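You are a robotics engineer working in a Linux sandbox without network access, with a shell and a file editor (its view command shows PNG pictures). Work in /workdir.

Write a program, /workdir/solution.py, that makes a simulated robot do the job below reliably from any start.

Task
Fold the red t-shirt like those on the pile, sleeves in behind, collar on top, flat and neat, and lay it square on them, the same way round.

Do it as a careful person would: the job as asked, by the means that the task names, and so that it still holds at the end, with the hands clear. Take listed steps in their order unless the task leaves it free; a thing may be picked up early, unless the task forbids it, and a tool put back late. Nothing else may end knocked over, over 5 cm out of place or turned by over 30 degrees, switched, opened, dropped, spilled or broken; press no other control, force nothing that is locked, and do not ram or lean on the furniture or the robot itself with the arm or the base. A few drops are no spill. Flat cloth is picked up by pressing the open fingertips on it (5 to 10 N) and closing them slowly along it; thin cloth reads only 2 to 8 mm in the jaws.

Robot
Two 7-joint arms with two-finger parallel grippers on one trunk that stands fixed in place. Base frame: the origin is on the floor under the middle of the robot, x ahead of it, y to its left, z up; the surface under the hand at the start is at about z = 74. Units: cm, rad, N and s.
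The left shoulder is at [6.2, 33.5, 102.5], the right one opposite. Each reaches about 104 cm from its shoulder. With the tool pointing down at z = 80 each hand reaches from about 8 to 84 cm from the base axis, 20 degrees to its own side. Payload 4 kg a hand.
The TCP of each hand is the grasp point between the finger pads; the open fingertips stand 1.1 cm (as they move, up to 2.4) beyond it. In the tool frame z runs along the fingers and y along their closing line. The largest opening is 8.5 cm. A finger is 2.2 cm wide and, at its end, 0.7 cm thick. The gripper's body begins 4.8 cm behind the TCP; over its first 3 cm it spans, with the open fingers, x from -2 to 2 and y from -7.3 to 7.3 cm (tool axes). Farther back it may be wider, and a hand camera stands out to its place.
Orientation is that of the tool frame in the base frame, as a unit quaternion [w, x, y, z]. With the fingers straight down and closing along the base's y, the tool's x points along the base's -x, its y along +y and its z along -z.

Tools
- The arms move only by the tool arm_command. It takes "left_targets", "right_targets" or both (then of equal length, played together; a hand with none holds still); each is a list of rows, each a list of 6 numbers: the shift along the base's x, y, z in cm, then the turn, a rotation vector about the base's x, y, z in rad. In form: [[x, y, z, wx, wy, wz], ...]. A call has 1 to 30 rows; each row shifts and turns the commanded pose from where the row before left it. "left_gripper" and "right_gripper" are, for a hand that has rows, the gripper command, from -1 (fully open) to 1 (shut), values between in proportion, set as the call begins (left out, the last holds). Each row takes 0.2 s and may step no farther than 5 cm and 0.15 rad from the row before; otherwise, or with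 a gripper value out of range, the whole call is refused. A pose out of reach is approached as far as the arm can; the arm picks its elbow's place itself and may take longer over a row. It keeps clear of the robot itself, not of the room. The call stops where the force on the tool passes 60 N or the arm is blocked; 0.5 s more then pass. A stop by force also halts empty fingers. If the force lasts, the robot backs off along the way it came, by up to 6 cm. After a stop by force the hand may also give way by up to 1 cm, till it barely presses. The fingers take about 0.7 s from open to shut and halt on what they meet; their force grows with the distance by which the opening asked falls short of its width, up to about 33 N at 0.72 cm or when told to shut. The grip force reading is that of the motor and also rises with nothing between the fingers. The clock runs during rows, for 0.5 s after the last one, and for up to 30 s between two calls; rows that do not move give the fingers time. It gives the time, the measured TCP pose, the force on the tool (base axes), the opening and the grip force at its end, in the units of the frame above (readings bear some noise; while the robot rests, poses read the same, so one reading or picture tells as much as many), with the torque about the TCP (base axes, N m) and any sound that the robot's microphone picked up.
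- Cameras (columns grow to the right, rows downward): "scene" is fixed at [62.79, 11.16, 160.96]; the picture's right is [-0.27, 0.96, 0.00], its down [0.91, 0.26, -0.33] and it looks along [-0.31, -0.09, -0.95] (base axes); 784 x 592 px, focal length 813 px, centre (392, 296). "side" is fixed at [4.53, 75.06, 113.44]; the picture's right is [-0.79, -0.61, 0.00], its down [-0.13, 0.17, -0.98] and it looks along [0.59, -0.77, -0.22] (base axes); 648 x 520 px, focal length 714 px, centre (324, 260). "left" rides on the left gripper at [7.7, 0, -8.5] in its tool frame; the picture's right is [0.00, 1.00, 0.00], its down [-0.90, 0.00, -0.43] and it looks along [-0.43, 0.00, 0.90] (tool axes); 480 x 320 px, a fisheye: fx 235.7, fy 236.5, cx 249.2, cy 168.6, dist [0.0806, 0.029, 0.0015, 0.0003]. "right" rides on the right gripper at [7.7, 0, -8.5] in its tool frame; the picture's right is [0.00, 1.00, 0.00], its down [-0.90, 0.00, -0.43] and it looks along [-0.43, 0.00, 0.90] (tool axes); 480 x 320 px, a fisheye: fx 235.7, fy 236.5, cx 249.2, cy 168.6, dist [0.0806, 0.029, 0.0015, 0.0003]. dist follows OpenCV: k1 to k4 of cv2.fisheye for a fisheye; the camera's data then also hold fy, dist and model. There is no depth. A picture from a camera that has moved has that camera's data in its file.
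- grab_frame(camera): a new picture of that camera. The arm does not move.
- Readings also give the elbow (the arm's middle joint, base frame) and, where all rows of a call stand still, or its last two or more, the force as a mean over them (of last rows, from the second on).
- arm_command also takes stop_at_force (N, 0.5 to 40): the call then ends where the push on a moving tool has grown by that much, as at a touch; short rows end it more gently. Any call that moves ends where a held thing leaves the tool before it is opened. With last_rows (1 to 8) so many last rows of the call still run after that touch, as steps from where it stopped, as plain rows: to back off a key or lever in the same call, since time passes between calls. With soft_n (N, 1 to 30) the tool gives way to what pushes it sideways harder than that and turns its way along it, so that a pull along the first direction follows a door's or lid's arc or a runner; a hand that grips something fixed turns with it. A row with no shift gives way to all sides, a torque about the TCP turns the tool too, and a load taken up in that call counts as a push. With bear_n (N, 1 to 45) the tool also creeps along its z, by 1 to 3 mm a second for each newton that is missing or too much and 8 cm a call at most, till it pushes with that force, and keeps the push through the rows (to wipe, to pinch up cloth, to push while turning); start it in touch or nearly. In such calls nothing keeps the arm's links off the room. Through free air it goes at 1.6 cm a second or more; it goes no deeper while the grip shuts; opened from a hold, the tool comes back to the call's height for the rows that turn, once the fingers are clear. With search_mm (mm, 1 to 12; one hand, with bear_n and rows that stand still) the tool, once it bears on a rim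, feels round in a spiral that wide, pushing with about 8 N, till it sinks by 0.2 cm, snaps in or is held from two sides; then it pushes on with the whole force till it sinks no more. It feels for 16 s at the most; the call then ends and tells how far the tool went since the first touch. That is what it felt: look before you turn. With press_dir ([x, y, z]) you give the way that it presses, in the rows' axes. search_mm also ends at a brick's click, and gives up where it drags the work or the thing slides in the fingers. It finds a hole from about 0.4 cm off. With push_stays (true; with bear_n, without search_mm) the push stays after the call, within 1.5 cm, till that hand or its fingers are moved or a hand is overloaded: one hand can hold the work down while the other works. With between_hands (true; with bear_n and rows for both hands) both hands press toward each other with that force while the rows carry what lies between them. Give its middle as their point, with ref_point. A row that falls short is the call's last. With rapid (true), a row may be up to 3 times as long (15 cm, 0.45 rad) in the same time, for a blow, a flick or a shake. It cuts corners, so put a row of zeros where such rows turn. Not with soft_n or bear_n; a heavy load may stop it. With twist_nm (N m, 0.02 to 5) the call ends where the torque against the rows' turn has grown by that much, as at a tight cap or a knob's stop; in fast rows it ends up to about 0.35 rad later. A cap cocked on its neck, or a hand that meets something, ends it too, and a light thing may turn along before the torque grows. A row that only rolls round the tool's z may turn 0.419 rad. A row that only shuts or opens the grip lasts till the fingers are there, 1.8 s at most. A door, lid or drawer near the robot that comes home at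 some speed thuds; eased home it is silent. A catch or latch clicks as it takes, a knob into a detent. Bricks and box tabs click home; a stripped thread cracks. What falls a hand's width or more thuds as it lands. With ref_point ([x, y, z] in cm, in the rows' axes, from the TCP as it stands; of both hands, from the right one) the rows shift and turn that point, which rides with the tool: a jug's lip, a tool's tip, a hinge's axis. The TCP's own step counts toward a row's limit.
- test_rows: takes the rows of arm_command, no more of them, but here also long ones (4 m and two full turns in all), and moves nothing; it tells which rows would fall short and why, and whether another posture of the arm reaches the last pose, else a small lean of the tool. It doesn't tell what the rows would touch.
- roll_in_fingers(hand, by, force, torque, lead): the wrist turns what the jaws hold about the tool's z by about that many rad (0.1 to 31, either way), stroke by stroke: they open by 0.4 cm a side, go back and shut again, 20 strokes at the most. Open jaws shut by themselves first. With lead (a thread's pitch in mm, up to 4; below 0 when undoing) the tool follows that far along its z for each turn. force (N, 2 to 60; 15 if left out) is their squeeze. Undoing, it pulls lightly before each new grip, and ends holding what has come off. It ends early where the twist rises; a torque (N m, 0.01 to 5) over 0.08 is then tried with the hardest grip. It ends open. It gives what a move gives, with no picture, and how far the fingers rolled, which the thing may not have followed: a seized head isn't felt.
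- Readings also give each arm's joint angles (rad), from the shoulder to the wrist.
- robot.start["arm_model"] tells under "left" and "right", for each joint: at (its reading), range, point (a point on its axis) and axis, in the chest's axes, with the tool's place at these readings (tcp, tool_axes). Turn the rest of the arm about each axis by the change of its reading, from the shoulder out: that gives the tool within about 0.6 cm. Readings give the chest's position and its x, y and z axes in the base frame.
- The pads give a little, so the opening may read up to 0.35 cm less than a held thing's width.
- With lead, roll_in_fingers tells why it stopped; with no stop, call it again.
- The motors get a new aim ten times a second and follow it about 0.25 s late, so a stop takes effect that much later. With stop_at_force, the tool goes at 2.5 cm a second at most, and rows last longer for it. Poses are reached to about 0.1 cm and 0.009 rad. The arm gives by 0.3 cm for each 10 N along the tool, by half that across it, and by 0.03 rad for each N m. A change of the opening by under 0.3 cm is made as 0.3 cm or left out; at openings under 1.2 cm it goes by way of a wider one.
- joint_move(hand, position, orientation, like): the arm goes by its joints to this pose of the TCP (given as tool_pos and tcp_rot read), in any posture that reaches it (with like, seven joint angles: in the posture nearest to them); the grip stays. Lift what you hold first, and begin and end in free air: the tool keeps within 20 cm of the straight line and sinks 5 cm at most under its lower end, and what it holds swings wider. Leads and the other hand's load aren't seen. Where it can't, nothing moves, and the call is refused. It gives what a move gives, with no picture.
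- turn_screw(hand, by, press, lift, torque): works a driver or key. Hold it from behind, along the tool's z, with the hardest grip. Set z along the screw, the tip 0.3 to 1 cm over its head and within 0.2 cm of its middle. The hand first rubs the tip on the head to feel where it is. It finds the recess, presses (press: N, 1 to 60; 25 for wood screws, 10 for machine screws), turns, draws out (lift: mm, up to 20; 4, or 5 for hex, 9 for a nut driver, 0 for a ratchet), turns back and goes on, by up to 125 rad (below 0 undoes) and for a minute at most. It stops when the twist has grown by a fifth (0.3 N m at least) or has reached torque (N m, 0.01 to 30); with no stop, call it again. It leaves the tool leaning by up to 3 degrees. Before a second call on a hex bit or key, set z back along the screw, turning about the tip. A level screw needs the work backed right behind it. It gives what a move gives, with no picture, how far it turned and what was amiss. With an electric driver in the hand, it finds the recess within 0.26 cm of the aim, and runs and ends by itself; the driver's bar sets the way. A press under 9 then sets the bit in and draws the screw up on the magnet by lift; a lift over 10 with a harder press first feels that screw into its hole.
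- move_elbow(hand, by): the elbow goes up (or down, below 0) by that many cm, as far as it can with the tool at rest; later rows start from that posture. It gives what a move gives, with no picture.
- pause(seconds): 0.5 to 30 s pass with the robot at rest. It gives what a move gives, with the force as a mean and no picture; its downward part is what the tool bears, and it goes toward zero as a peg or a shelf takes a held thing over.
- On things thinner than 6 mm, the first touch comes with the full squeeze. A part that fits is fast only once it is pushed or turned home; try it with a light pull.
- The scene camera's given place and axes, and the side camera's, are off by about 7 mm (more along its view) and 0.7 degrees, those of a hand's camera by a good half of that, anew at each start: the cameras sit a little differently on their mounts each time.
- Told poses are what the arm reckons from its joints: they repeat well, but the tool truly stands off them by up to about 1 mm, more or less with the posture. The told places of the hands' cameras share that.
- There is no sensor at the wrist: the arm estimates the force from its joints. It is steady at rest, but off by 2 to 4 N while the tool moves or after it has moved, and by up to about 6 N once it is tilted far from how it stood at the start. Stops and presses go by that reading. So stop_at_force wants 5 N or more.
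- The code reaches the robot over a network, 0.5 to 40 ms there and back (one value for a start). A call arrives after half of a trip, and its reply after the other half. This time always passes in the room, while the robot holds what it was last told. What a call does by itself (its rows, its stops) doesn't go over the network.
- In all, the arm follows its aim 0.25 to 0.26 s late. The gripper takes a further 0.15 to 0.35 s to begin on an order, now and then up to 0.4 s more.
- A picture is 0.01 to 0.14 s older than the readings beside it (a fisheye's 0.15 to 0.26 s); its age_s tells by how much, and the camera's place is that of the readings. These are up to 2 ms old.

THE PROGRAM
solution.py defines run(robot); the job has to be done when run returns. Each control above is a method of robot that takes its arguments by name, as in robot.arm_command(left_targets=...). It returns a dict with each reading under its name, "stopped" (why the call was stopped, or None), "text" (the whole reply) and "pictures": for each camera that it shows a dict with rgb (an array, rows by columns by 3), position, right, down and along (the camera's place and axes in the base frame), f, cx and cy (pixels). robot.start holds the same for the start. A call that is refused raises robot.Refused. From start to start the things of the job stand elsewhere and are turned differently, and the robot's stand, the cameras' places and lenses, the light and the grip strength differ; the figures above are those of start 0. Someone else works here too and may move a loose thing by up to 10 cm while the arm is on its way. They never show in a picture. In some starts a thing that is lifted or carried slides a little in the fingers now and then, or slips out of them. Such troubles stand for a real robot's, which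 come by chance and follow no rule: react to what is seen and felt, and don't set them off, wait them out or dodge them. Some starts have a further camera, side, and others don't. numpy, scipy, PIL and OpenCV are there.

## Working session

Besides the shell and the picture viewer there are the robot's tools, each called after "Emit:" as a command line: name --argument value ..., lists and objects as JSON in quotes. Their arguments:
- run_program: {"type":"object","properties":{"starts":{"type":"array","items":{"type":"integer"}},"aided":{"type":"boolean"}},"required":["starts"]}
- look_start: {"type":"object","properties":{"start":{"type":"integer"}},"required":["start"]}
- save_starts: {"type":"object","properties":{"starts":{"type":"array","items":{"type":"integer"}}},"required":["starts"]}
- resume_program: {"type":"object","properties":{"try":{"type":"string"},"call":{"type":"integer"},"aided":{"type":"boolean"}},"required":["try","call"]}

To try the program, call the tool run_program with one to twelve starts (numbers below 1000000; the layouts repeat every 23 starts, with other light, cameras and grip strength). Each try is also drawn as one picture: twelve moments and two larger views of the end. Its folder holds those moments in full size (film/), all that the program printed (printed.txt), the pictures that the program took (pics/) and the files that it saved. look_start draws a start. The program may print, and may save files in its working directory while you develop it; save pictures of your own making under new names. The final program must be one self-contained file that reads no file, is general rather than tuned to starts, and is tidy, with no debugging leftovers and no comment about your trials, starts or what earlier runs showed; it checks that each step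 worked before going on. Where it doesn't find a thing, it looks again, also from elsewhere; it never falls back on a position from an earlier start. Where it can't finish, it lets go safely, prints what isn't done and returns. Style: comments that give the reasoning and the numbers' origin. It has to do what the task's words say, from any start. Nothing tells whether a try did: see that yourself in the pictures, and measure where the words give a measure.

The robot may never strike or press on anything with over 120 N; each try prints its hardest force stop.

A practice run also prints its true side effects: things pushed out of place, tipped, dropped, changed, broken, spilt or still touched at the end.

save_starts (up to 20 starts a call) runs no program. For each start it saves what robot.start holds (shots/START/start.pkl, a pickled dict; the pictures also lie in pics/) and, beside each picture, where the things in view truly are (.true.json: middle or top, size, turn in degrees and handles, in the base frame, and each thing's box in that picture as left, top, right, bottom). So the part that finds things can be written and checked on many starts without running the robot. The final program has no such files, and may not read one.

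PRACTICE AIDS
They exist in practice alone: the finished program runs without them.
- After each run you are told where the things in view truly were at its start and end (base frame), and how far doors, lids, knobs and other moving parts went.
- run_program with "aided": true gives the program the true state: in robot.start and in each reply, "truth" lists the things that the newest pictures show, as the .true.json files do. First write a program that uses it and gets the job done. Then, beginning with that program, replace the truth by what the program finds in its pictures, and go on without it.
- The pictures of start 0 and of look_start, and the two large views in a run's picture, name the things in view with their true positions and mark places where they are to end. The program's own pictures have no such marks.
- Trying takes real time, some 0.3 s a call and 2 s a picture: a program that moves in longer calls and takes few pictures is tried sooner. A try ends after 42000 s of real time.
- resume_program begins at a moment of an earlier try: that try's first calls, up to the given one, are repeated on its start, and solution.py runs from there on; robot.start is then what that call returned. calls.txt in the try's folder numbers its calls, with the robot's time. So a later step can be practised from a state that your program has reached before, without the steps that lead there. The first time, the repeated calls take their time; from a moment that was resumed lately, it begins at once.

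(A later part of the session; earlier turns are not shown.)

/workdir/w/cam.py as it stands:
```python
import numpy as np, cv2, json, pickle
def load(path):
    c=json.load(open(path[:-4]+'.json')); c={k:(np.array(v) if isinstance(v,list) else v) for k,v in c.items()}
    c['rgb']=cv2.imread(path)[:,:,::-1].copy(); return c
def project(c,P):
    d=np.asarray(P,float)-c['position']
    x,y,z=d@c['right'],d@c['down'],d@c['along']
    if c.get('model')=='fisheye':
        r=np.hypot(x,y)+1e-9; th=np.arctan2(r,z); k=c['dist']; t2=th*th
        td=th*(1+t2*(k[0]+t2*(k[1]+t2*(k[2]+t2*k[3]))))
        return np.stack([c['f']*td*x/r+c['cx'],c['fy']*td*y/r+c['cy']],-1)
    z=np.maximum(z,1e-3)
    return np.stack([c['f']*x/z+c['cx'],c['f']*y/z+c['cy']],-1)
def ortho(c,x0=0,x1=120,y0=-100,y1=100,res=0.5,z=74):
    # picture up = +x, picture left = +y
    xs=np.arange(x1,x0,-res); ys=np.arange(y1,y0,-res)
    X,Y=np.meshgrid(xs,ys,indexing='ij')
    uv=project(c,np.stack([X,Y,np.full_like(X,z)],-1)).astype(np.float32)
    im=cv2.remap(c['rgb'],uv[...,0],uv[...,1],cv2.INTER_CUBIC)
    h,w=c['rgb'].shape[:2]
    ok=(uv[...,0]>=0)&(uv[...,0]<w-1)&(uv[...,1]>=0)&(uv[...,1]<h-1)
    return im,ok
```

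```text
   truth ('scene', 'side') [[52.6, 10.1, 74.4], [68.7, 30.3, 74.2], [71.3, 31.9, 75.5], [71.1, -11.1, 74.2]] [69.6, 11.0, 74.2] 0.42 [67.6, 10.6, 75.6]
[third over] t=40.3 dt=3.7 rows=12 real=9  L [68.84, 27.54, 83.55] F[2.8, 1.0, 0.5] w=3.05 g=0.0 R [54.96, 10.12, 83.38] F[0.2, -0.7, -1.9] w=3.05 g=0.0
[third down] t=41.4 dt=1.1 rows=3 real=41  L [68.95, 27.5, 76.9] F[1.6, 1.0, 4.6] w=3.07 g=0.9 R [54.95, 10.26, 76.62] F[0.5, -0.5, 2.8] w=3.07 g=0.5
[third pinch] t=49.4 dt=8.0 rows=7 real=611  L [68.86, 27.54, 80.37] F[1.0, 1.5, -1.4] w=0.19 g=20.9 R [54.92, 10.26, 80.36] F[0.5, -2.0, -0.3] w=0.41 g=21.1
   truth ('left', 'right') [[53.5, 9.0, 77.9], [67.1, 31.3, 74.3], [72.5, 30.9, 79.4], [71.3, -10.4, 74.2]] [69.6, 11.7, 74.2] 0.41 [67.3, 11.4, 75.7]
D 23 25.831182706178982
[hang3] t=52.9 dt=3.5 rows=11 real=177  L [38.09, 21.35, 118.49] F[3.2, 1.7, -2.3] w=0.19 g=20.2 R [38.04, -1.51, 118.37] F[1.0, -0.6, -2.3] w=0.41 g=20.5
   truth ('left', 'right', 'scene', 'side') [[36.0, -1.4, 115.9], [33.9, 1.6, 93.5], [43.0, 21.5, 116.5], [40.1, -1.9, 84.3]] [40.4, 19.8, 95.9] 0.17 [39.0, 9.0, 102.1]
[lay3] t=56.7 dt=3.8 rows=12 real=199  L [74.95, 21.4, 78.03] F[2.1, 3.0, -0.4] w=0.19 g=20.7 R [74.38, -1.68, 77.89] F[0.6, -1.0, -0.6] w=0.41 g=20.3
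[let go] t=59.8 dt=3.1 rows=6 real=125  L [74.88, 21.4, 86.9] F[2.0, 0.6, -1.8] w=5.04 g=0.0 R [74.39, -1.73, 86.83] F[0.7, 0.0, -1.2] w=4.97 g=0.1
[look] t=62.5 dt=2.7 rows=7 real=9  L [55.39, 24.0, 110.27] F[1.3, 0.4, 0.1] w=5.04 g=0.1 R [55.33, -4.3, 110.24] F[0.4, -0.4, -2.2] w=4.97 g=0.0
   truth ('left', 'right') [[73.2, -1.3, 75.5], [55.5, 1.3, 75.4], [78.2, 24.4, 74.3], [48.4, -1.9, 74.1]] [58.5, 20.8, 74.3] 0.47 [63.9, 8.8, 75.3]
[clear] t=64.6 dt=2.1 rows=7 real=5  L [42.05, 47.95, 107.43] F[2.4, 1.0, 0.1] w=5.04 g=0.0 R [41.93, -35.0, 107.35] F[0.9, 0.6, -0.6] w=4.97 g=0.1
   truth ('scene', 'side') [[73.2, -1.3, 75.5], [55.5, 1.3, 75.4], [78.2, 24.4, 74.3], [48.4, -1.9, 74.1]] [58.5, 20.8, 74.3] 0.47 [63.9, 8.8, 75.3]
wall 21:54:58

start 9: the program ran to its end; ended at 72 s after 46 calls; force stops 0; side effects: none; picture: runs/006_start9/film.png
truly, at the start (base frame, cm): red t-shirt middle [63.3, -2.2, 76.6], its own corners (two of the hem, then the upper outer ends) [[64.7, -3.5, 74.1], [63.8, 3.2, 74.1], [63.2, 7.3, 74.5], [66.5, -11.5, 74.1]], the middle of its top edge [67.8, 8.4, 74.1], 24% lying open; folded teal t-shirt middle [53.1, -34.7, 77.1], turned -102.0 degrees; folded grey t-shirt middle [54.1, -34.8, 75.0], turned -105.0 degrees
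truly, at the end (base frame, cm): red t-shirt middle [66.0, 10.6, 74.6], its own corners (two of the hem, then the upper outer ends) [[81.8, -3.4, 77.3], [79.5, 22.2, 76.5], [52.7, 25.0, 75.5], [54.6, -9.4, 74.3]], the middle of its top edge [47.8, 11.5, 74.9], 80% lying open; folded teal t-shirt middle [53.1, -34.7, 77.1], turned -102.0 degrees; folded grey t-shirt middle [54.1, -34.8, 75.0], turned -105.0 degrees
, -0.3, 0.3] w=5.03 g=0.0
[look] t=40.2 dt=2.7 rows=7 real=16  L [60.33, 23.95, 110.23] F[-0.3, 1.4, 0.5] w=5.0 g=0.1 R [60.5, -4.36, 110.3] F[0.2, 0.1, 0.1] w=5.03 g=0.0
   truth ('left', 'right') [[59.8, 6.6, 75.4], [69.6, 32.0, 74.4], [79.0, 30.0, 77.2], [80.8, -9.8, 74.3]] [73.6, 8.8, 74.2] 0.44 [77.7, 11.8, 75.3]
[clear] t=43.1 dt=2.9 rows=8 real=7  L [41.99, 47.9, 107.37] F[2.5, -0.2, -2.4] w=5.0 g=0.1 R [42.07, -34.96, 107.42] F[0.6, 0.3, 0.6] w=5.03 g=0.1
   truth ('scene', 'side') [[59.8, 6.6, 75.4], [69.6, 32.0, 74.4], [79.0, 30.0, 77.2], [80.8, -9.8, 74.3]] [73.6, 8.8, 74.2] 0.44 [77.7, 11.8, 75.3]
[third over] t=46.7 dt=3.6 rows=11 real=8  L [70.13, 28.85, 83.3] F[0.7, 1.2, -3.4] w=4.52 g=0.0 R [61.57, 6.92, 83.33] F[-0.4, -0.6, 0.6] w=4.56 g=0.2
[third down] t=47.9 dt=1.2 rows=3 real=23  L [70.13, 28.85, 76.38] F[2.0, 1.2, 3.0] w=4.52 g=0.9 R [61.67, 7.0, 76.38] F[-0.5, -0.9, 3.6] w=4.56 g=0.5
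[third pinch] t=55.4 dt=7.5 rows=7 real=434  L [70.1, 28.82, 80.06] F[2.2, 2.2, -0.6] w=0.41 g=13.1 R [61.57, 6.95, 80.19] F[0.2, -0.6, 0.6] w=0.24 g=43.9
   truth ('left', 'right') [[60.8, 7.8, 79.2], [67.9, 30.5, 77.1], [79.9, 31.6, 76.0], [80.8, -9.8, 74.3]] [73.5, 8.7, 74.2] 0.43 [77.4, 11.8, 75.6]
D 23.624988521577006 27.22498852157701
[hang3] t=59.1 dt=3.7 rows=12 real=163  L [45.05, 21.72, 118.36] F[1.1, 1.0, -1.5] w=0.41 g=12.2 R [44.92, -1.78, 118.4] F[-0.8, -0.1, -0.6] w=0.24 g=43.5
   truth ('left', 'right', 'scene', 'side') [[43.9, -1.8, 117.5], [42.4, 21.5, 116.1], [42.0, 22.4, 83.6], [43.0, -5.1, 84.3]] [48.3, 10.6, 77.3] 0.13 [46.8, 10.7, 96.6]
[lay3] t=63.2 dt=4.1 rows=12 real=142  L [81.43, 21.77, 77.83] F[0.5, -0.9, -1.7] w=0.41 g=12.2 R [81.05, -2.11, 77.66] F[1.1, -1.4, 0.1] w=0.24 g=43.6
[let go] t=66.5 dt=3.3 rows=6 real=61  L [81.32, 21.72, 86.83] F[5.2, -0.8, 0.4] w=5.0 g=0.0 R [81.04, -2.12, 86.73] F[0.5, -0.4, -0.2] w=5.03 g=0.1
[look] t=68.6 dt=2.1 rows=7 real=6  L [62.25, 23.97, 110.35] F[1.2, -0.3, 0.1] w=5.0 g=0.1 R [62.27, -4.26, 110.41] F[-0.1, -0.1, -0.3] w=5.03 g=0.0
   truth ('left', 'right') [[81.8, -3.4, 77.3], [79.5, 22.2, 76.5], [52.7, 25.0, 75.5], [54.6, -9.4, 74.3]] [47.8, 11.5, 74.9] 0.8 [66.0, 10.6, 74.6]
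[clear] t=71.6 dt=3.0 rows=8 real=6  L [42.02, 47.85, 107.36] F[0.4, 0.1, 0.6] w=5.0 g=0.1 R [42.05, -34.78, 107.43] F[-0.3, 0.1, 0.1] w=5.03 g=0.1
   truth ('scene', 'side') [[81.8, -3.4, 77.3], [79.5, 22.2, 76.5], [52.7, 25.0, 75.5], [54.6, -9.4, 74.3]] [47.8, 11.5, 74.9] 0.8 [66.0, 10.6, 74.6]
wall 21:59:39

start 10: the program ran to its end; ended at 70 s after 46 calls; force stops 0; side effects: none; picture: runs/006_start10/film.png
truly, at the start (base frame, cm): red t-shirt middle [41.0, -0.2, 76.6], its own corners (two of the hem, then the upper outer ends) [[42.4, -1.6, 74.1], [41.6, 5.1, 74.1], [41.0, 9.2, 74.5], [44.1, -9.6, 74.1]], the middle of its top edge [45.6, 10.3, 74.1], 24% lying open; folded teal t-shirt middle [53.0, -47.5, 77.1], turned -56.0 degrees; folded grey t-shirt middle [53.4, -47.0, 75.0], turned -58.0 degrees
truly, at the end (base frame, cm): red t-shirt middle [61.4, 8.1, 74.7], its own corners (two of the hem, then the upper outer ends) [[72.0, -4.1, 76.0], [73.7, 24.6, 74.8], [45.8, 23.9, 76.1], [59.2, -10.7, 75.2]], the middle of its top edge [44.4, 4.6, 74.2], 70% lying open; folded teal t-shirt middle [53.0, -47.5, 77.1], turned -56.0 degrees; folded grey t-shirt middle [53.4, -47.0, 75.0], turned -58.0 degrees
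 g=0.1
[look] t=42.3 dt=2.7 rows=7 real=14  L [53.36, 24.1, 110.1] F[-1.3, 2.1, -0.9] w=5.04 g=0.1 R [53.54, -4.39, 110.33] F[-1.7, 0.3, -2.7] w=4.95 g=0.0
   truth ('left', 'right') [[51.1, -9.0, 74.2], [46.0, 21.1, 74.2], [72.8, 31.3, 76.8], [72.0, -9.9, 74.1]] [66.5, 9.0, 74.2] 0.66 [66.0, 8.2, 74.8]
[clear] t=45.0 dt=2.7 rows=7 real=6  L [42.04, 48.03, 107.28] F[-0.8, 0.2, -0.2] w=5.04 g=0.1 R [42.16, -34.96, 107.45] F[-4.3, 0.8, -1.5] w=4.95 g=0.0
   truth ('scene', 'side') [[51.1, -9.0, 74.2], [46.0, 21.1, 74.2], [72.8, 31.3, 76.8], [72.0, -9.9, 74.1]] [66.5, 9.0, 74.2] 0.66 [66.0, 8.2, 74.8]
[third over] t=48.1 dt=3.1 rows=9 real=8  L [48.08, 19.75, 83.33] F[-1.6, 1.5, -0.1] w=3.03 g=0.0 R [52.82, -7.03, 83.54] F[-3.7, 0.2, -2.0] w=3.03 g=0.0
[third down] t=49.2 dt=1.1 rows=3 real=24  L [48.16, 19.7, 76.61] F[-1.9, 1.5, 7.1] w=3.03 g=0.4 R [52.79, -7.02, 76.55] F[-2.4, -0.8, -0.8] w=3.03 g=0.0
[third pinch] t=55.9 dt=6.7 rows=7 real=382  L [48.05, 19.69, 80.31] F[-1.8, -1.0, -0.4] w=0.33 g=5.1 R [52.78, -7.05, 80.52] F[-3.0, 1.4, -1.7] w=0.36 g=29.7
   truth ('left', 'right') [[50.6, -8.4, 78.2], [46.9, 20.6, 76.7], [72.6, 31.2, 76.8], [72.0, -9.9, 74.1]] [66.5, 9.0, 74.2] 0.64 [65.8, 8.1, 75.4]
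D 26.92900260408126 30.529002604081256
[hang3] t=58.3 dt=2.4 rows=9 real=113  L [37.92, 23.59, 118.39] F[0.0, -1.5, -0.8] w=0.33 g=5.9 R [38.11, -3.58, 118.57] F[-3.0, 0.4, -1.3] w=0.36 g=30.1
   truth ('left', 'right', 'scene', 'side') [[35.7, -4.6, 116.3], [36.9, 24.5, 114.7], [36.2, 24.8, 83.8], [41.0, -9.2, 89.2]] [38.6, 5.0, 80.4] 0.18 [39.9, 8.0, 98.7]
[lay3] t=61.3 dt=3.0 rows=12 real=133  L [74.94, 23.63, 77.93] F[-0.4, 1.2, 1.0] w=0.33 g=5.6 R [74.78, -3.59, 77.99] F[-3.5, -0.5, 0.8] w=0.33 g=30.2
[let go] t=64.5 dt=3.2 rows=6 real=74  L [74.89, 23.49, 86.76] F[-0.9, 2.0, 1.1] w=5.04 g=0.1 R [74.75, -3.66, 86.86] F[-3.4, 0.2, -0.2] w=5.04 g=0.0
[look] t=67.3 dt=2.8 rows=7 real=7  L [55.42, 24.18, 110.15] F[-1.1, -0.2, -0.1] w=5.04 g=0.1 R [55.55, -4.33, 110.3] F[-4.9, -0.3, -2.5] w=5.04 g=0.0
   truth ('left', 'right') [[72.0, -4.1, 76.0], [73.7, 24.6, 74.8], [45.8, 23.9, 76.1], [59.2, -10.7, 75.2]] [44.4, 4.6, 74.2] 0.7 [61.4, 8.1, 74.7]
[clear] t=70.0 dt=2.7 rows=7 real=6  L [42.05, 48.09, 107.26] F[-0.9, 1.5, -0.2] w=5.04 g=0.0 R [42.26, -34.89, 107.41] F[-2.3, -0.4, -0.2] w=5.04 g=0.1
   truth ('scene', 'side') [[72.0, -4.1, 76.0], [73.7, 24.6, 74.8], [45.8, 23.9, 76.1], [59.2, -10.7, 75.2]] [44.4, 4.6, 74.2] 0.7 [61.4, 8.1, 74.7]
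wall 21:57:22

start 11: the program ran to its end; ended at 69 s after 45 calls; force stops 0; side effects: none; picture: runs/006_start11/film.png
truly, at the start (base frame, cm): red t-shirt middle [56.4, 1.3, 76.6], its own corners (two of the hem, then the upper outer ends) [[58.3, 1.5, 74.1], [52.9, 5.3, 74.1], [49.4, 7.7, 74.5], [65.5, -2.7, 74.1]], the middle of its top edge [51.7, 11.8, 74.1], 24% lying open; folded teal t-shirt middle [60.3, -34.7, 77.1], turned -122.0 degrees; folded grey t-shirt middle [61.2, -34.5, 75.0], turned -125.0 degrees
truly, at the end (base frame, cm): red t-shirt middle [58.7, 9.8, 74.6], its own corners (two of the hem, then the upper outer ends) [[76.2, -4.1, 75.8], [74.7, 23.7, 77.4], [45.5, 27.2, 76.1], [49.2, -12.3, 75.2]], the middle of its top edge [41.3, 9.9, 74.2], 83% lying open; folded teal t-shirt middle [60.3, -34.7, 77.1], turned -122.0 degrees; folded grey t-shirt middle [61.2, -34.5, 75.0], turned -125.0 degrees
look] t=37.7 dt=2.6 rows=7 real=8  L [53.31, 24.18, 110.35] F[-1.0, -0.5, 0.6] w=4.96 g=0.0 R [53.5, -4.4, 110.1] F[-0.5, -1.2, -2.3] w=4.96 g=0.1
   truth ('left', 'right') [[47.2, -11.3, 74.3], [42.1, 19.1, 74.4], [72.6, 30.1, 75.9], [71.0, -10.6, 74.5]] [67.6, 10.7, 74.3] 0.66 [63.2, 7.4, 75.1]
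[clear] t=40.4 dt=2.7 rows=7 real=7  L [42.05, 48.05, 107.47] F[-1.8, -1.2, 0.5] w=4.96 g=0.1 R [42.1, -35.0, 107.32] F[0.3, 0.5, -0.6] w=4.96 g=0.1
   truth ('scene', 'side') [[47.2, -11.3, 74.3], [42.1, 19.1, 74.4], [72.6, 30.1, 75.9], [71.0, -10.6, 74.5]] [67.6, 10.7, 74.3] 0.66 [63.2, 7.4, 75.1]
[third over] t=44.6 dt=4.2 rows=14 real=11  L [44.04, 18.0, 83.28] F[-1.2, 0.0, 0.5] w=4.48 g=0.1 R [48.66, -9.04, 83.09] F[-1.5, -0.1, -0.1] w=4.48 g=0.0
[third down] t=45.8 dt=1.2 rows=3 real=28  L [44.09, 17.96, 76.39] F[-1.2, -0.5, 4.7] w=4.48 g=0.9 R [48.67, -9.04, 76.37] F[-0.7, -1.5, 5.4] w=4.51 g=0.3
[third pinch] t=52.6 dt=6.8 rows=7 real=461  L [44.08, 17.96, 80.31] F[-1.3, 0.8, -0.3] w=0.44 g=6.9 R [48.61, -9.04, 80.19] F[-1.1, -0.8, -1.2] w=0.48 g=8.7
   truth ('left', 'right') [[48.9, -10.6, 77.7], [43.5, 19.4, 78.5], [71.2, 30.1, 75.7], [71.1, -10.5, 74.5]] [67.5, 10.7, 74.2] 0.65 [62.4, 7.4, 75.4]
D 27.224827655641487 30.824827655641485
[hang3] t=57.0 dt=4.4 rows=19 real=237  L [37.97, 23.72, 118.56] F[-0.5, -4.1, 0.3] w=0.48 g=7.7 R [37.91, -3.59, 118.49] F[-1.0, 3.5, -3.1] w=0.52 g=9.9
   truth ('left', 'right', 'scene', 'side') [[36.5, -3.4, 116.1], [36.5, 23.6, 116.7], [37.5, 28.9, 83.5], [37.2, -7.5, 84.7]] [40.1, 10.3, 77.7] 0.14 [38.6, 10.0, 96.7]
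[lay3] t=60.0 dt=3.0 rows=12 real=151  L [74.86, 23.57, 78.3] F[-2.4, -2.2, 0.7] w=0.44 g=6.9 R [74.51, -3.46, 78.11] F[-1.2, 1.7, -0.1] w=0.48 g=9.2
[let go] t=63.3 dt=3.3 rows=6 real=100  L [74.89, 23.73, 86.91] F[-0.8, -0.4, 0.2] w=5.03 g=0.0 R [74.61, -3.8, 86.84] F[0.8, -0.8, 0.8] w=5.07 g=0.1
[look] t=66.0 dt=2.7 rows=7 real=7  L [55.35, 24.27, 110.36] F[-1.1, -0.4, 0.2] w=5.03 g=0.1 R [55.53, -4.37, 110.19] F[0.3, -1.7, -0.6] w=5.07 g=0.0
   truth ('left', 'right') [[76.2, -4.1, 75.8], [74.7, 23.7, 77.4], [45.5, 27.2, 76.1], [49.2, -12.3, 75.2]] [41.3, 9.9, 74.2] 0.83 [58.7, 9.8, 74.6]
[clear] t=68.7 dt=2.7 rows=7 real=6  L [42.1, 48.12, 107.46] F[-0.5, -1.0, 1.5] w=5.03 g=0.0 R [42.15, -34.88, 107.29] F[-0.7, -0.8, -0.1] w=5.07 g=0.0
   truth ('scene', 'side') [[76.2, -4.1, 75.8], [74.7, 23.7, 77.4], [45.5, 27.2, 76.1], [49.2, -12.3, 75.2]] [41.3, 9.9, 74.2] 0.83 [58.7, 9.8, 74.6]
wall 21:55:56

start 15: the program ran to its end; ended at 65 s after 45 calls; force stops 0; side effects: none; picture: runs/006_start15/film.png
truly, at the start (base frame, cm): red t-shirt middle [59.9, 17.1, 76.6], its own corners (two of the hem, then the upper outer ends) [[61.8, 16.7, 74.1], [57.6, 21.9, 74.1], [55.0, 25.2, 74.5], [67.5, 10.7, 74.1]], the middle of its top edge [58.3, 28.5, 74.1], 24% lying open; folded teal t-shirt middle [43.6, -25.9, 77.1], turned -82.0 degrees; folded grey t-shirt middle [44.8, -24.9, 75.0], turned -85.0 degrees
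truly, at the end (base frame, cm): red t-shirt middle [58.7, 7.3, 74.7], its own corners (two of the hem, then the upper outer ends) [[72.2, -2.0, 74.7], [73.4, 21.1, 75.7], [48.5, 28.6, 76.0], [47.3, -5.2, 75.7]], the middle of its top edge [41.2, 7.1, 74.2], 76% lying open; folded teal t-shirt middle [43.6, -25.9, 77.1], turned -82.0 degrees; folded grey t-shirt middle [44.8, -24.9, 75.0], turned -85.0 degrees
5.0 g=0.1
[look] t=38.4 dt=2.7 rows=7 real=8  L [53.27, 24.17, 110.39] F[-2.5, -1.2, -1.7] w=5.04 g=0.1 R [53.55, -4.41, 110.36] F[-1.1, 2.3, 1.2] w=5.0 g=0.0
   truth ('left', 'right') [[45.9, -10.0, 74.2], [39.5, 19.3, 74.5], [72.5, 31.5, 74.7], [69.7, -11.8, 74.1]] [66.0, 10.1, 74.2] 0.75 [61.7, 7.2, 74.7]
[clear] t=41.1 dt=2.7 rows=7 real=7  L [41.94, 47.88, 107.48] F[-1.6, 0.0, -0.4] w=5.04 g=0.0 R [42.14, -34.94, 107.45] F[-1.2, -0.3, 1.3] w=5.0 g=0.1
   truth ('scene', 'side') [[45.9, -10.0, 74.2], [39.5, 19.3, 74.5], [72.5, 31.5, 74.7], [69.7, -11.8, 74.1]] [66.0, 10.1, 74.2] 0.75 [61.7, 7.2, 74.7]
[third over] t=45.2 dt=4.1 rows=13 real=10  L [41.52, 17.92, 83.47] F[-1.2, 0.1, -0.6] w=3.04 g=0.1 R [47.35, -7.91, 83.47] F[-1.9, -0.3, 2.4] w=3.01 g=0.0
[third down] t=46.4 dt=1.2 rows=3 real=30  L [41.54, 17.92, 76.59] F[-0.2, 1.2, 5.3] w=3.04 g=0.7 R [47.41, -7.9, 76.6] F[-2.2, 2.5, 4.3] w=3.01 g=0.4
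[third pinch] t=49.6 dt=3.2 rows=7 real=245  L [41.54, 17.95, 80.44] F[-1.3, 0.2, -1.7] w=0.23 g=39.4 R [47.38, -7.89, 80.39] F[0.2, 2.4, 0.4] w=0.36 g=40.0
   truth ('left', 'right') [[47.1, -11.0, 76.8], [40.2, 19.4, 77.2], [70.4, 31.8, 74.6], [69.7, -11.8, 74.1]] [66.0, 10.1, 74.2] 0.71 [61.0, 7.1, 75.0]
D 26.390831932442286 29.990831932442287
[hang3] t=53.9 dt=4.3 rows=18 real=298  L [37.9, 23.1, 118.52] F[-0.1, -1.5, -0.2] w=0.23 g=39.9 R [38.13, -3.17, 118.45] F[-3.1, 4.4, -0.6] w=0.36 g=39.7
   truth ('left', 'right', 'scene', 'side') [[35.5, -2.1, 114.9], [35.9, 21.8, 115.6], [36.2, 25.1, 83.0], [31.9, -9.4, 85.7]] [38.2, 6.8, 78.2] 0.15 [37.9, 7.7, 97.0]
[lay3] t=57.0 dt=3.1 rows=12 real=153  L [74.73, 22.94, 77.93] F[-1.3, -1.3, -1.4] w=0.23 g=39.5 R [74.73, -3.32, 77.99] F[0.2, 4.2, 1.5] w=0.36 g=39.9
[let go] t=59.5 dt=2.5 rows=6 real=86  L [74.81, 23.11, 87.07] F[-1.2, 1.6, 0.0] w=5.0 g=0.1 R [74.7, -3.4, 86.91] F[-2.0, 1.3, 0.5] w=4.97 g=0.0
[look] t=62.4 dt=2.9 rows=7 real=8  L [55.25, 24.08, 110.37] F[-1.5, 0.2, -0.9] w=5.0 g=0.1 R [55.64, -4.32, 110.38] F[-4.0, 0.4, 2.1] w=4.97 g=0.2
   truth ('left', 'right') [[72.2, -2.0, 74.7], [73.4, 21.1, 75.7], [48.5, 28.6, 76.0], [47.3, -5.2, 75.7]] [41.2, 7.1, 74.2] 0.76 [58.7, 7.3, 74.7]
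[clear] t=65.2 dt=2.8 rows=7 real=6  L [41.94, 47.81, 107.5] F[-0.7, 0.3, -0.6] w=5.0 g=0.1 R [42.19, -34.95, 107.44] F[-1.8, 3.5, 1.2] w=4.97 g=0.1
   truth ('scene', 'side') [[72.2, -2.0, 74.7], [73.4, 21.1, 75.7], [48.5, 28.6, 76.0], [47.3, -5.2, 75.7]] [41.2, 7.1, 74.2] 0.76 [58.7, 7.3, 74.7]
wall 21:49:08

start 18: the program ran to its end; ended at 77 s after 45 calls; force stops 0; side effects: none; picture: runs/006_start18/film.png
truly, at the start (base frame, cm): red t-shirt middle [62.3, -3.7, 76.6], its own corners (two of the hem, then the upper outer ends) [[64.2, -4.0, 74.1], [59.7, 0.9, 74.1], [56.8, 4.0, 74.5], [70.3, -9.5, 74.1]], the middle of its top edge [59.9, 7.5, 74.1], 24% lying open; folded teal t-shirt middle [58.9, -37.6, 77.1], turned -61.0 degrees; folded grey t-shirt middle [59.5, -37.1, 75.0], turned -63.0 degrees
truly, at the end (base frame, cm): red t-shirt middle [66.2, 10.5, 74.6], its own corners (two of the hem, then the upper outer ends) [[45.1, -0.6, 74.4], [48.5, 28.7, 74.2], [75.2, 30.0, 76.1], [77.2, -9.1, 75.6]], the middle of its top edge [66.8, 9.5, 74.6], 71% lying open; folded teal t-shirt middle [58.9, -37.6, 77.1], turned -61.0 degrees; folded grey t-shirt middle [59.5, -37.1, 75.0], turned -63.0 degrees
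5] F[-0.8, 1.7, 1.4] w=5.04 g=0.0
[look] t=46.2 dt=2.7 rows=7 real=8  L [54.48, 24.05, 110.18] F[-1.2, -0.2, -0.8] w=4.99 g=0.1 R [54.61, -4.25, 110.23] F[-1.7, 3.5, 1.8] w=5.04 g=0.1
   truth ('left', 'right') [[57.9, 11.2, 74.2], [74.6, 31.3, 75.1], [45.4, 17.4, 74.1], [74.0, -7.2, 74.8]] [53.5, -0.1, 76.4] 0.52 [63.8, 7.3, 75.0]
[clear] t=48.9 dt=2.7 rows=7 real=6  L [42.12, 47.91, 107.34] F[-0.5, 0.0, -0.5] w=4.99 g=0.0 R [42.2, -34.91, 107.29] F[-0.2, 2.2, 0.8] w=5.04 g=0.0
   truth ('scene', 'side') [[57.9, 11.2, 74.2], [74.6, 31.3, 75.1], [45.4, 17.4, 74.1], [74.0, -7.2, 74.8]] [53.5, -0.1, 76.4] 0.52 [63.8, 7.3, 75.0]
[third over] t=52.5 dt=3.6 rows=11 real=8  L [47.02, 16.43, 83.12] F[0.1, 0.4, -0.4] w=4.49 g=0.1 R [73.0, -5.62, 83.31] F[-0.9, 1.8, 1.1] w=4.51 g=0.2
[third down] t=53.6 dt=1.1 rows=3 real=28  L [47.04, 16.43, 76.39] F[-0.7, 0.7, 5.2] w=4.51 g=0.6 R [73.05, -5.63, 76.53] F[0.5, 0.2, 5.7] w=4.56 g=1.2
[third pinch] t=60.4 dt=6.8 rows=7 real=417  L [46.95, 16.53, 80.12] F[0.2, 0.4, -1.1] w=0.43 g=8.2 R [72.96, -5.66, 80.11] F[1.1, 2.0, -0.8] w=0.24 g=39.9
   truth ('left', 'right') [[57.3, 11.3, 74.2], [74.6, 31.3, 75.0], [45.8, 16.5, 78.0], [74.2, -5.7, 77.9]] [53.5, 0.3, 76.0] 0.52 [63.6, 7.8, 75.3]
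D 39 37.724262749588625
[hang3] t=64.1 dt=3.7 rows=12 real=162  L [39.18, 29.33, 118.29] F[0.3, -0.7, -1.2] w=0.43 g=8.2 R [39.26, -9.4, 118.39] F[-0.4, 1.2, 1.7] w=0.24 g=40.0
   truth ('left', 'right', 'scene', 'side') [[37.8, -3.0, 83.6], [42.8, 26.6, 85.1], [37.9, 29.4, 116.1], [40.3, -9.4, 116.1]] [34.9, 9.1, 110.1] 0.16 [39.1, 9.8, 105.0]
[lay3] t=68.0 dt=3.9 rows=12 real=139  L [75.91, 29.35, 77.78] F[0.6, 0.1, -0.6] w=0.43 g=8.2 R [75.75, -9.47, 77.98] F[-0.1, 2.0, 1.4] w=0.24 g=39.8
[let go] t=71.3 dt=3.3 rows=6 real=54  L [75.95, 29.34, 86.87] F[0.1, 0.8, -0.2] w=4.97 g=0.3 R [75.75, -9.44, 86.9] F[0.0, 2.9, 1.6] w=5.04 g=0.1
[look] t=74.0 dt=2.7 rows=7 real=7  L [56.44, 23.97, 110.14] F[-0.7, 0.6, -0.8] w=4.97 g=0.0 R [56.58, -4.3, 110.27] F[-1.8, 4.8, 1.9] w=5.04 g=0.1
   truth ('left', 'right') [[45.1, -0.6, 74.4], [48.5, 28.7, 74.2], [75.2, 30.0, 76.1], [77.2, -9.1, 75.6]] [66.8, 9.5, 74.6] 0.71 [66.2, 10.5, 74.6]
[clear] t=76.8 dt=2.8 rows=8 real=5  L [42.14, 47.82, 107.39] F[-0.9, 0.2, -0.6] w=4.97 g=0.1 R [42.19, -34.85, 107.41] F[-0.7, 1.4, 0.9] w=5.04 g=0.0
   truth ('scene', 'side') [[45.1, -0.6, 74.4], [48.5, 28.7, 74.2], [75.2, 30.0, 76.1], [77.2, -9.1, 75.6]] [66.8, 9.5, 74.6] 0.71 [66.2, 10.5, 74.6]
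wall 22:00:13

start 2: the program ran to its end; ended at 76 s after 46 calls; force stops 0; side effects: none; picture: runs/006_start2/film.png
truly, at the start (base frame, cm): red t-shirt middle [62.7, -6.1, 76.6], its own corners (two of the hem, then the upper outer ends) [[64.2, -7.4, 74.1], [62.9, -0.8, 74.1], [62.1, 3.3, 74.5], [66.5, -15.3, 74.1]], the middle of its top edge [66.6, 4.7, 74.1], 24% lying open; folded teal t-shirt middle [67.1, -50.0, 77.1], turned -123.0 degrees; folded grey t-shirt middle [68.0, -49.8, 75.0], turned -125.0 degrees
truly, at the end (base frame, cm): red t-shirt middle [69.5, 7.9, 75.0], its own corners (two of the hem, then the upper outer ends) [[56.5, -10.1, 74.6], [49.9, 19.4, 74.2], [74.3, 30.9, 75.2], [75.8, -9.7, 74.8]], the middle of its top edge [65.8, 8.8, 74.6], 56% lying open; folded teal t-shirt middle [67.1, -50.0, 77.1], turned -123.0 degrees; folded grey t-shirt middle [68.0, -49.8, 75.0], turned -125.0 degrees
-10.46, 86.9] F[-0.1, 0.5, 1.9] w=5.01 g=0.0
[look] t=45.4 dt=2.7 rows=7 real=8  L [53.51, 24.13, 110.28] F[-0.1, 0.9, -1.1] w=5.01 g=0.1 R [53.38, -4.42, 110.3] F[0.5, 2.3, 2.4] w=5.01 g=0.0
   truth ('left', 'right') [[52.2, 7.7, 75.9], [70.1, 31.4, 75.5], [44.0, 14.8, 74.1], [72.3, -11.4, 74.3]] [56.2, -8.4, 74.2] 0.56 [63.5, 5.9, 74.8]
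[clear] t=48.1 dt=2.7 rows=7 real=6  L [42.13, 47.97, 107.37] F[0.5, 0.0, 0.2] w=5.01 g=0.0 R [42.01, -35.02, 107.38] F[0.5, 1.7, 0.9] w=5.01 g=0.1
   truth ('scene', 'side') [[52.2, 7.7, 75.9], [70.1, 31.4, 75.5], [44.0, 14.8, 74.1], [72.3, -11.4, 74.3]] [56.2, -8.4, 74.2] 0.56 [63.5, 5.9, 74.8]
[third over] t=51.5 dt=3.4 rows=10 real=8  L [45.72, 14.07, 83.41] F[1.2, 0.8, -0.9] w=3.0 g=0.0 R [71.47, -9.81, 83.46] F[0.8, 0.6, 0.3] w=3.0 g=0.0
[third down] t=52.6 dt=1.1 rows=3 real=41  L [45.71, 14.17, 76.61] F[0.6, 1.3, 4.4] w=3.0 g=0.3 R [71.57, -9.76, 76.97] F[-0.1, -0.2, 7.3] w=3.05 g=0.3
[third pinch] t=60.1 dt=7.5 rows=7 real=549  L [45.71, 14.13, 80.39] F[1.2, 0.9, 0.1] w=0.39 g=6.1 R [71.51, -9.87, 80.42] F[1.4, 0.3, -1.3] w=0.59 g=10.8
   truth ('left', 'right') [[52.4, 7.8, 76.9], [69.8, 31.6, 75.3], [44.2, 14.1, 77.8], [72.2, -10.4, 77.2]] [55.4, -7.5, 74.5] 0.52 [63.1, 6.1, 75.4]
D 39 38.56591759572174
[hang3] t=63.8 dt=3.7 rows=12 real=123  L [38.15, 29.55, 118.39] F[-0.4, -0.3, -1.5] w=0.39 g=5.9 R [38.1, -9.55, 118.33] F[2.0, 2.3, 1.2] w=0.59 g=10.3
   truth ('left', 'right', 'scene', 'side') [[37.9, -7.7, 91.0], [41.3, 20.9, 85.4], [36.6, 29.5, 115.8], [38.9, -10.1, 115.1]] [37.5, 8.7, 104.5] 0.17 [40.3, 7.8, 106.4]
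[lay3] t=67.6 dt=3.8 rows=12 real=84  L [74.97, 29.57, 78.0] F[0.1, -0.2, 0.3] w=0.39 g=5.9 R [74.73, -9.7, 77.78] F[0.4, -0.2, -0.2] w=0.59 g=10.6
[let go] t=70.0 dt=2.4 rows=6 real=41  L [75.03, 29.58, 87.09] F[-0.5, 1.0, -0.8] w=5.01 g=0.3 R [74.74, -9.65, 86.84] F[0.9, 0.6, 1.2] w=5.01 g=0.1
[look] t=72.8 dt=2.8 rows=7 real=12  L [55.49, 24.2, 110.34] F[1.6, 1.1, -0.9] w=5.01 g=0.1 R [55.46, -4.49, 110.26] F[0.7, 0.4, 1.2] w=5.01 g=0.0
   truth ('left', 'right') [[56.5, -10.1, 74.6], [49.9, 19.4, 74.2], [74.3, 30.9, 75.2], [75.8, -9.7, 74.8]] [65.8, 8.8, 74.6] 0.56 [69.5, 7.9, 75.0]
[clear] t=75.5 dt=2.7 rows=7 real=5  L [42.05, 48.08, 107.47] F[0.0, 1.8, -0.1] w=5.01 g=0.1 R [42.1, -35.13, 107.34] F[1.9, 1.6, 2.5] w=5.01 g=0.0
   truth ('scene', 'side') [[56.5, -10.1, 74.6], [49.9, 19.4, 74.2], [74.3, 30.9, 75.2], [75.8, -9.7, 74.8]] [65.8, 8.8, 74.6] 0.56 [69.5, 7.9, 75.0]
wall 22:02:33

start 16: the program ran to its end; ended at 68 s after 46 calls; force stops 0; side effects: none; picture: runs/006_start16/film.png
truly, at the start (base frame, cm): red t-shirt middle [48.8, -16.9, 76.6], its own corners (two of the hem, then the upper outer ends) [[50.7, -17.4, 74.1], [46.6, -12.1, 74.1], [44.0, -8.7, 74.5], [56.3, -23.4, 74.1]], the middle of its top edge [47.4, -5.5, 74.1], 24% lying open; folded teal t-shirt middle [54.8, -57.4, 77.1], turned -62.0 degrees; folded grey t-shirt middle [55.4, -57.0, 75.0], turned -64.0 degrees
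truly, at the end (base frame, cm): red t-shirt middle [72.6, 9.2, 75.3], its own corners (two of the hem, then the upper outer ends) [[76.1, 18.3, 78.0], [56.0, 19.1, 74.2], [74.2, 29.8, 75.7], [74.6, -10.4, 74.6]], the middle of its top edge [68.0, 7.2, 76.0], 35% lying open; folded teal t-shirt middle [54.8, -57.4, 77.1], turned -62.0 degrees; folded grey t-shirt middle [55.4, -57.0, 75.0], turned -64.0 degrees
2, 1.0, -0.9] w=5.07 g=0.1
[look] t=43.1 dt=2.7 rows=7 real=13  L [53.28, 24.11, 110.24] F[-0.8, 0.0, 0.1] w=5.01 g=0.1 R [53.49, -4.54, 110.27] F[-1.1, 0.5, -1.7] w=5.07 g=0.0
   truth ('left', 'right') [[53.5, 11.6, 74.7], [72.5, 30.3, 74.1], [49.0, 20.8, 74.2], [70.8, -10.8, 75.5]] [56.8, -4.2, 74.2] 0.54 [65.3, 8.5, 74.9]
[clear] t=45.8 dt=2.7 rows=7 real=7  L [41.99, 47.92, 107.37] F[0.7, 0.1, -1.2] w=5.01 g=0.1 R [42.08, -35.06, 107.39] F[1.3, 0.4, 0.0] w=5.07 g=0.1
   truth ('scene', 'side') [[53.5, 11.6, 74.7], [72.5, 30.3, 74.1], [49.0, 20.8, 74.2], [70.8, -10.8, 75.5]] [56.8, -4.2, 74.2] 0.54 [65.3, 8.5, 74.9]
[third over] t=49.2 dt=3.4 rows=10 real=8  L [50.33, 19.68, 83.17] F[-1.4, 1.7, -0.3] w=4.47 g=0.1 R [70.45, -9.22, 83.35] F[-0.7, 0.2, 0.4] w=4.47 g=0.0
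[third down] t=50.3 dt=1.1 rows=3 real=36  L [50.38, 19.71, 76.4] F[0.1, 0.7, 3.1] w=4.47 g=0.5 R [70.5, -9.14, 76.62] F[-0.9, 0.8, 4.1] w=4.47 g=1.1
[third pinch] t=54.4 dt=4.1 rows=7 real=330  L [50.37, 19.64, 80.2] F[-0.1, 1.8, -1.3] w=0.36 g=42.1 R [70.26, -9.22, 80.14] F[-0.4, 1.2, 1.1] w=0.75 g=35.9
   truth ('left', 'right') [[53.8, 11.6, 77.4], [72.1, 29.5, 74.2], [49.5, 19.6, 78.0], [70.6, -9.3, 78.2]] [56.4, -2.8, 74.2] 0.5 [64.9, 7.9, 75.7]
D 39 38.39010289124008
[hang3] t=57.1 dt=2.7 rows=11 real=190  L [37.81, 29.37, 118.42] F[-1.1, -4.4, -1.4] w=0.36 g=41.6 R [37.84, -9.56, 118.34] F[0.4, 3.9, -1.1] w=0.75 g=36.0
   truth ('left', 'right', 'scene', 'side') [[37.4, 17.5, 117.5], [42.2, 18.5, 89.1], [36.9, 29.3, 116.2], [38.1, -9.7, 116.4]] [32.7, 5.9, 113.6] 0.24 [39.5, 8.7, 111.1]
[lay3] t=60.1 dt=3.0 rows=12 real=148  L [74.81, 29.33, 78.16] F[-2.1, -2.6, 0.8] w=0.36 g=41.7 R [74.53, -9.41, 78.13] F[0.3, 2.1, 0.9] w=0.75 g=36.1
[let go] t=63.4 dt=3.3 rows=6 real=68  L [74.8, 29.41, 86.87] F[-2.0, 0.3, -0.2] w=4.95 g=0.1 R [74.61, -9.77, 86.85] F[0.6, 0.3, -0.4] w=5.01 g=0.1
[look] t=66.0 dt=2.6 rows=7 real=7  L [55.23, 24.07, 110.21] F[-0.5, 0.3, 1.2] w=4.95 g=0.1 R [55.53, -4.51, 110.28] F[-0.1, 1.0, 0.1] w=5.01 g=0.1
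   truth ('left', 'right') [[76.1, 18.3, 78.0], [56.0, 19.1, 74.2], [74.2, 29.8, 75.7], [74.6, -10.4, 74.6]] [68.0, 7.2, 76.0] 0.35 [72.6, 9.2, 75.3]
[clear] t=68.0 dt=2.0 rows=7 real=4  L [41.87, 48.0, 107.3] F[-0.2, 0.3, -0.2] w=4.95 g=0.0 R [42.08, -35.31, 107.39] F[-1.2, 1.4, -0.6] w=5.01 g=0.1
   truth ('scene', 'side') [[76.1, 18.3, 78.0], [56.0, 19.1, 74.2], [74.2, 29.8, 75.7], [74.6, -10.4, 74.6]] [68.0, 7.2, 76.0] 0.35 [72.6, 9.2, 75.3]
wall 22:00:24

start 7: the program ran to its end; ended at 66 s after 45 calls; force stops 0; side effects: none; picture: runs/006_start7/film.png
truly, at the start (base frame, cm): red t-shirt middle [62.1, -3.6, 76.6], its own corners (two of the hem, then the upper outer ends) [[64.0, -4.0, 74.1], [59.9, 1.3, 74.1], [57.2, 4.5, 74.5], [69.6, -10.0, 74.1]], the middle of its top edge [60.6, 7.8, 74.1], 24% lying open; folded teal t-shirt middle [61.3, -37.2, 77.1], turned -69.0 degrees; folded grey t-shirt middle [62.1, -36.3, 75.0], turned -71.0 degrees
truly, at the end (base frame, cm): red t-shirt middle [73.3, 5.7, 75.0], its own corners (two of the hem, then the upper outer ends) [[65.2, -13.1, 74.3], [54.9, 13.7, 74.2], [77.7, 29.3, 75.6], [78.9, -10.8, 74.6]], the middle of its top edge [68.5, 7.2, 76.4], 53% lying open; folded teal t-shirt middle [61.3, -37.2, 77.1], turned -69.0 degrees; folded grey t-shirt middle [62.1, -36.3, 75.0], turned -71.0 degrees
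0.2, 1.3] w=4.99 g=0.0
[look] t=36.4 dt=2.3 rows=7 real=7  L [56.11, 24.13, 110.33] F[-0.7, -0.7, 0.1] w=5.04 g=0.0 R [56.22, -4.41, 110.29] F[0.9, -0.9, 2.2] w=4.99 g=0.0
   truth ('left', 'right') [[55.6, 10.5, 74.6], [74.6, 31.8, 75.4], [46.8, 18.6, 74.7], [73.9, -10.1, 75.5]] [57.2, -5.6, 74.2] 0.57 [65.9, 7.7, 74.9]
[clear] t=39.3 dt=2.9 rows=8 real=7  L [41.92, 47.95, 107.5] F[-0.6, -1.0, -0.4] w=5.04 g=0.0 R [41.89, -35.01, 107.36] F[0.2, 0.0, 1.6] w=4.99 g=0.1
   truth ('scene', 'side') [[55.6, 10.5, 74.6], [74.6, 31.8, 75.4], [46.8, 18.6, 74.7], [73.9, -10.1, 75.5]] [57.2, -5.6, 74.2] 0.57 [65.9, 7.7, 74.9]
[third over] t=42.8 dt=3.5 rows=10 real=8  L [48.35, 17.62, 83.52] F[-1.0, 0.4, 0.1] w=3.05 g=0.0 R [73.0, -8.55, 83.46] F[0.6, 1.1, 3.2] w=3.0 g=0.0
[third down] t=43.9 dt=1.1 rows=3 real=44  L [48.35, 17.65, 76.6] F[-1.1, 0.7, 5.5] w=3.05 g=0.5 R [73.15, -8.49, 76.97] F[-2.4, 0.5, 6.9] w=3.0 g=0.7
[third pinch] t=51.4 dt=7.5 rows=7 real=675  L [48.29, 17.69, 80.46] F[1.2, -2.1, 1.0] w=0.31 g=4.9 R [73.05, -8.55, 80.37] F[-0.8, -0.1, 1.6] w=0.48 g=40.8
   truth ('left', 'right') [[54.8, 10.0, 75.4], [74.4, 31.4, 75.2], [47.0, 17.8, 77.8], [74.0, -9.0, 77.0]] [56.9, -4.4, 74.2] 0.54 [65.5, 7.5, 75.4]
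D 39 39.472775428135286
[hang3] t=54.5 dt=3.1 rows=12 real=202  L [40.86, 29.46, 118.49] F[0.0, -0.1, 0.3] w=0.31 g=5.6 R [40.82, -9.62, 118.28] F[-0.8, 2.0, -0.4] w=0.48 g=40.7
   truth ('left', 'right', 'scene', 'side') [[40.0, -8.3, 96.6], [43.4, 15.1, 86.5], [39.5, 29.5, 115.9], [41.7, -10.2, 114.9]] [37.0, 7.4, 106.9] 0.22 [42.2, 5.7, 108.2]
[lay3] t=57.6 dt=3.1 rows=12 real=190  L [77.63, 29.4, 78.0] F[-0.3, -0.9, 0.3] w=0.31 g=6.2 R [77.38, -9.73, 77.85] F[-2.1, 0.8, 1.4] w=0.48 g=40.7
[let go] t=59.9 dt=2.3 rows=6 real=113  L [77.58, 29.45, 87.01] F[-1.4, -0.3, -0.2] w=4.99 g=0.1 R [77.37, -9.8, 86.79] F[-0.7, -0.1, 0.0] w=5.04 g=0.0
[look] t=62.6 dt=2.7 rows=7 real=10  L [58.18, 24.06, 110.34] F[-1.5, 0.2, -0.1] w=4.99 g=0.1 R [58.31, -4.49, 110.1] F[-1.2, 2.2, 2.9] w=5.04 g=0.1
   truth ('left', 'right') [[65.2, -13.1, 74.3], [54.9, 13.7, 74.2], [77.7, 29.3, 75.6], [78.9, -10.8, 74.6]] [68.5, 7.2, 76.4] 0.53 [73.3, 5.7, 75.0]
[clear] t=65.6 dt=3.0 rows=8 real=7  L [42.05, 47.89, 107.65] F[-1.2, -1.0, -0.1] w=4.99 g=0.0 R [41.95, -35.04, 107.34] F[-0.9, -0.6, 0.5] w=5.04 g=0.1
   truth ('scene', 'side') [[65.2, -13.1, 74.3], [54.9, 13.7, 74.2], [77.7, 29.3, 75.6], [78.9, -10.8, 74.6]] [68.5, 7.2, 76.4] 0.53 [73.3, 5.7, 75.0]
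wall 21:55:45
```

```bash
cd /workdir; cat > w/v6.py <<'E'
from cam import *
import glob
rows=[]
order=[3,5,6,8,9,10,11,15,18,2,16,7]
def o(f,x0,y0):
    c=load(f); im,ok=ortho(c,x0,x0+56,y0,y0+56,0.175,74.5); im[~ok]=0
    return im[:320,:320,::-1].copy()
ims=[]
for s in order:
    L=sorted(glob.glob(f'runs/006_start{s}/pics/*_left.png'))
    if s==3: print(L)
    for k in (-4,-1):
        im=o(L[k],33,-18); cv2.putText(im,str(s),(5,25),0,0.8,(0,255,255),2); ims.append(im)
cv2.imwrite('w/s.png',np.vstack([np.hstack(ims[i*6:i*6+6]) for i in range(4)]))
E
python3 w/v6.py; grep -h -E "pinch" runs/006_start{3,5,6,8}/printed.txt | cut -c1-190
```

```text
['runs/006_start3/pics/000_left.png', 'runs/006_start3/pics/011_left.png', 'runs/006_start3/pics/019_left.png', 'runs/006_start3/pics/021_left.png', 'runs/006_start3/pics/029_left.png', 'runs/006_start3/pics/038_left.png', 'runs/006_start3/pics/041_left.png', 'runs/006_start3/pics/049_left.png']
[first pinch] t=12.9 dt=3.5 rows=7 real=278  R [59.22, -8.14, 80.26] F[0.2, -0.8, 0.5] w=0.4 g=32.6
[second pinch] t=31.9 dt=6.9 rows=7 real=666  L [48.14, 15.03, 80.27] F[-1.0, 0.7, 3.2] w=0.4 g=10.5
[third pinch] t=58.6 dt=6.7 rows=7 real=414  L [48.39, 18.84, 80.26] F[2.2, -3.4, -0.4] w=0.4 g=33.1 R [50.92, -6.92, 80.17] F[0.3, 3.2, -0.4] w=0.32 g=32.9
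[first pinch] t=14.0 dt=3.6 rows=7 real=272  R [66.58, -5.18, 80.21] F[1.1, -0.2, -0.5] w=0.45 g=37.6
[second pinch] t=29.9 dt=3.3 rows=7 real=320  L [50.82, 16.51, 80.28] F[0.3, -0.6, 0.4] w=0.28 g=37.6
[third pinch] t=52.5 dt=3.4 rows=7 real=220  L [47.38, 17.94, 80.32] F[0.0, -2.6, -2.0] w=0.32 g=38.0 R [49.29, -7.25, 80.27] F[-0.3, 1.5, 0.5] w=0.28 g=37.8
[first pinch] t=12.1 dt=3.7 rows=7 real=258  R [64.53, -1.71, 80.21] F[-1.6, 0.7, 1.5] w=0.6 g=20.7
[second pinch] t=30.0 dt=7.4 rows=7 real=759  L [54.06, 17.78, 80.27] F[0.5, -0.6, -1.0] w=0.44 g=5.1
[third pinch] t=57.5 dt=6.7 rows=7 real=389  L [44.39, 18.27, 80.28] F[-1.6, 0.1, -2.0] w=0.36 g=29.6 R [49.45, -9.07, 80.15] F[-1.8, -0.8, -1.6] w=0.6 g=7.2
[first pinch] t=10.9 dt=2.3 rows=7 real=190  R [56.7, 8.53, 80.25] F[1.3, -0.7, -0.8] w=0.53 g=21.0
[second pinch] t=23.3 dt=3.5 rows=7 real=243  L [52.09, 19.86, 80.42] F[1.0, 2.4, -1.9] w=0.36 g=21.2
[third pinch] t=49.4 dt=8.0 rows=7 real=611  L [68.86, 27.54, 80.37] F[1.0, 1.5, -1.4] w=0.19 g=20.9 R [54.92, 10.26, 80.36] F[0.5, -2.0, -0.3] w=0.41 g=21.1
```

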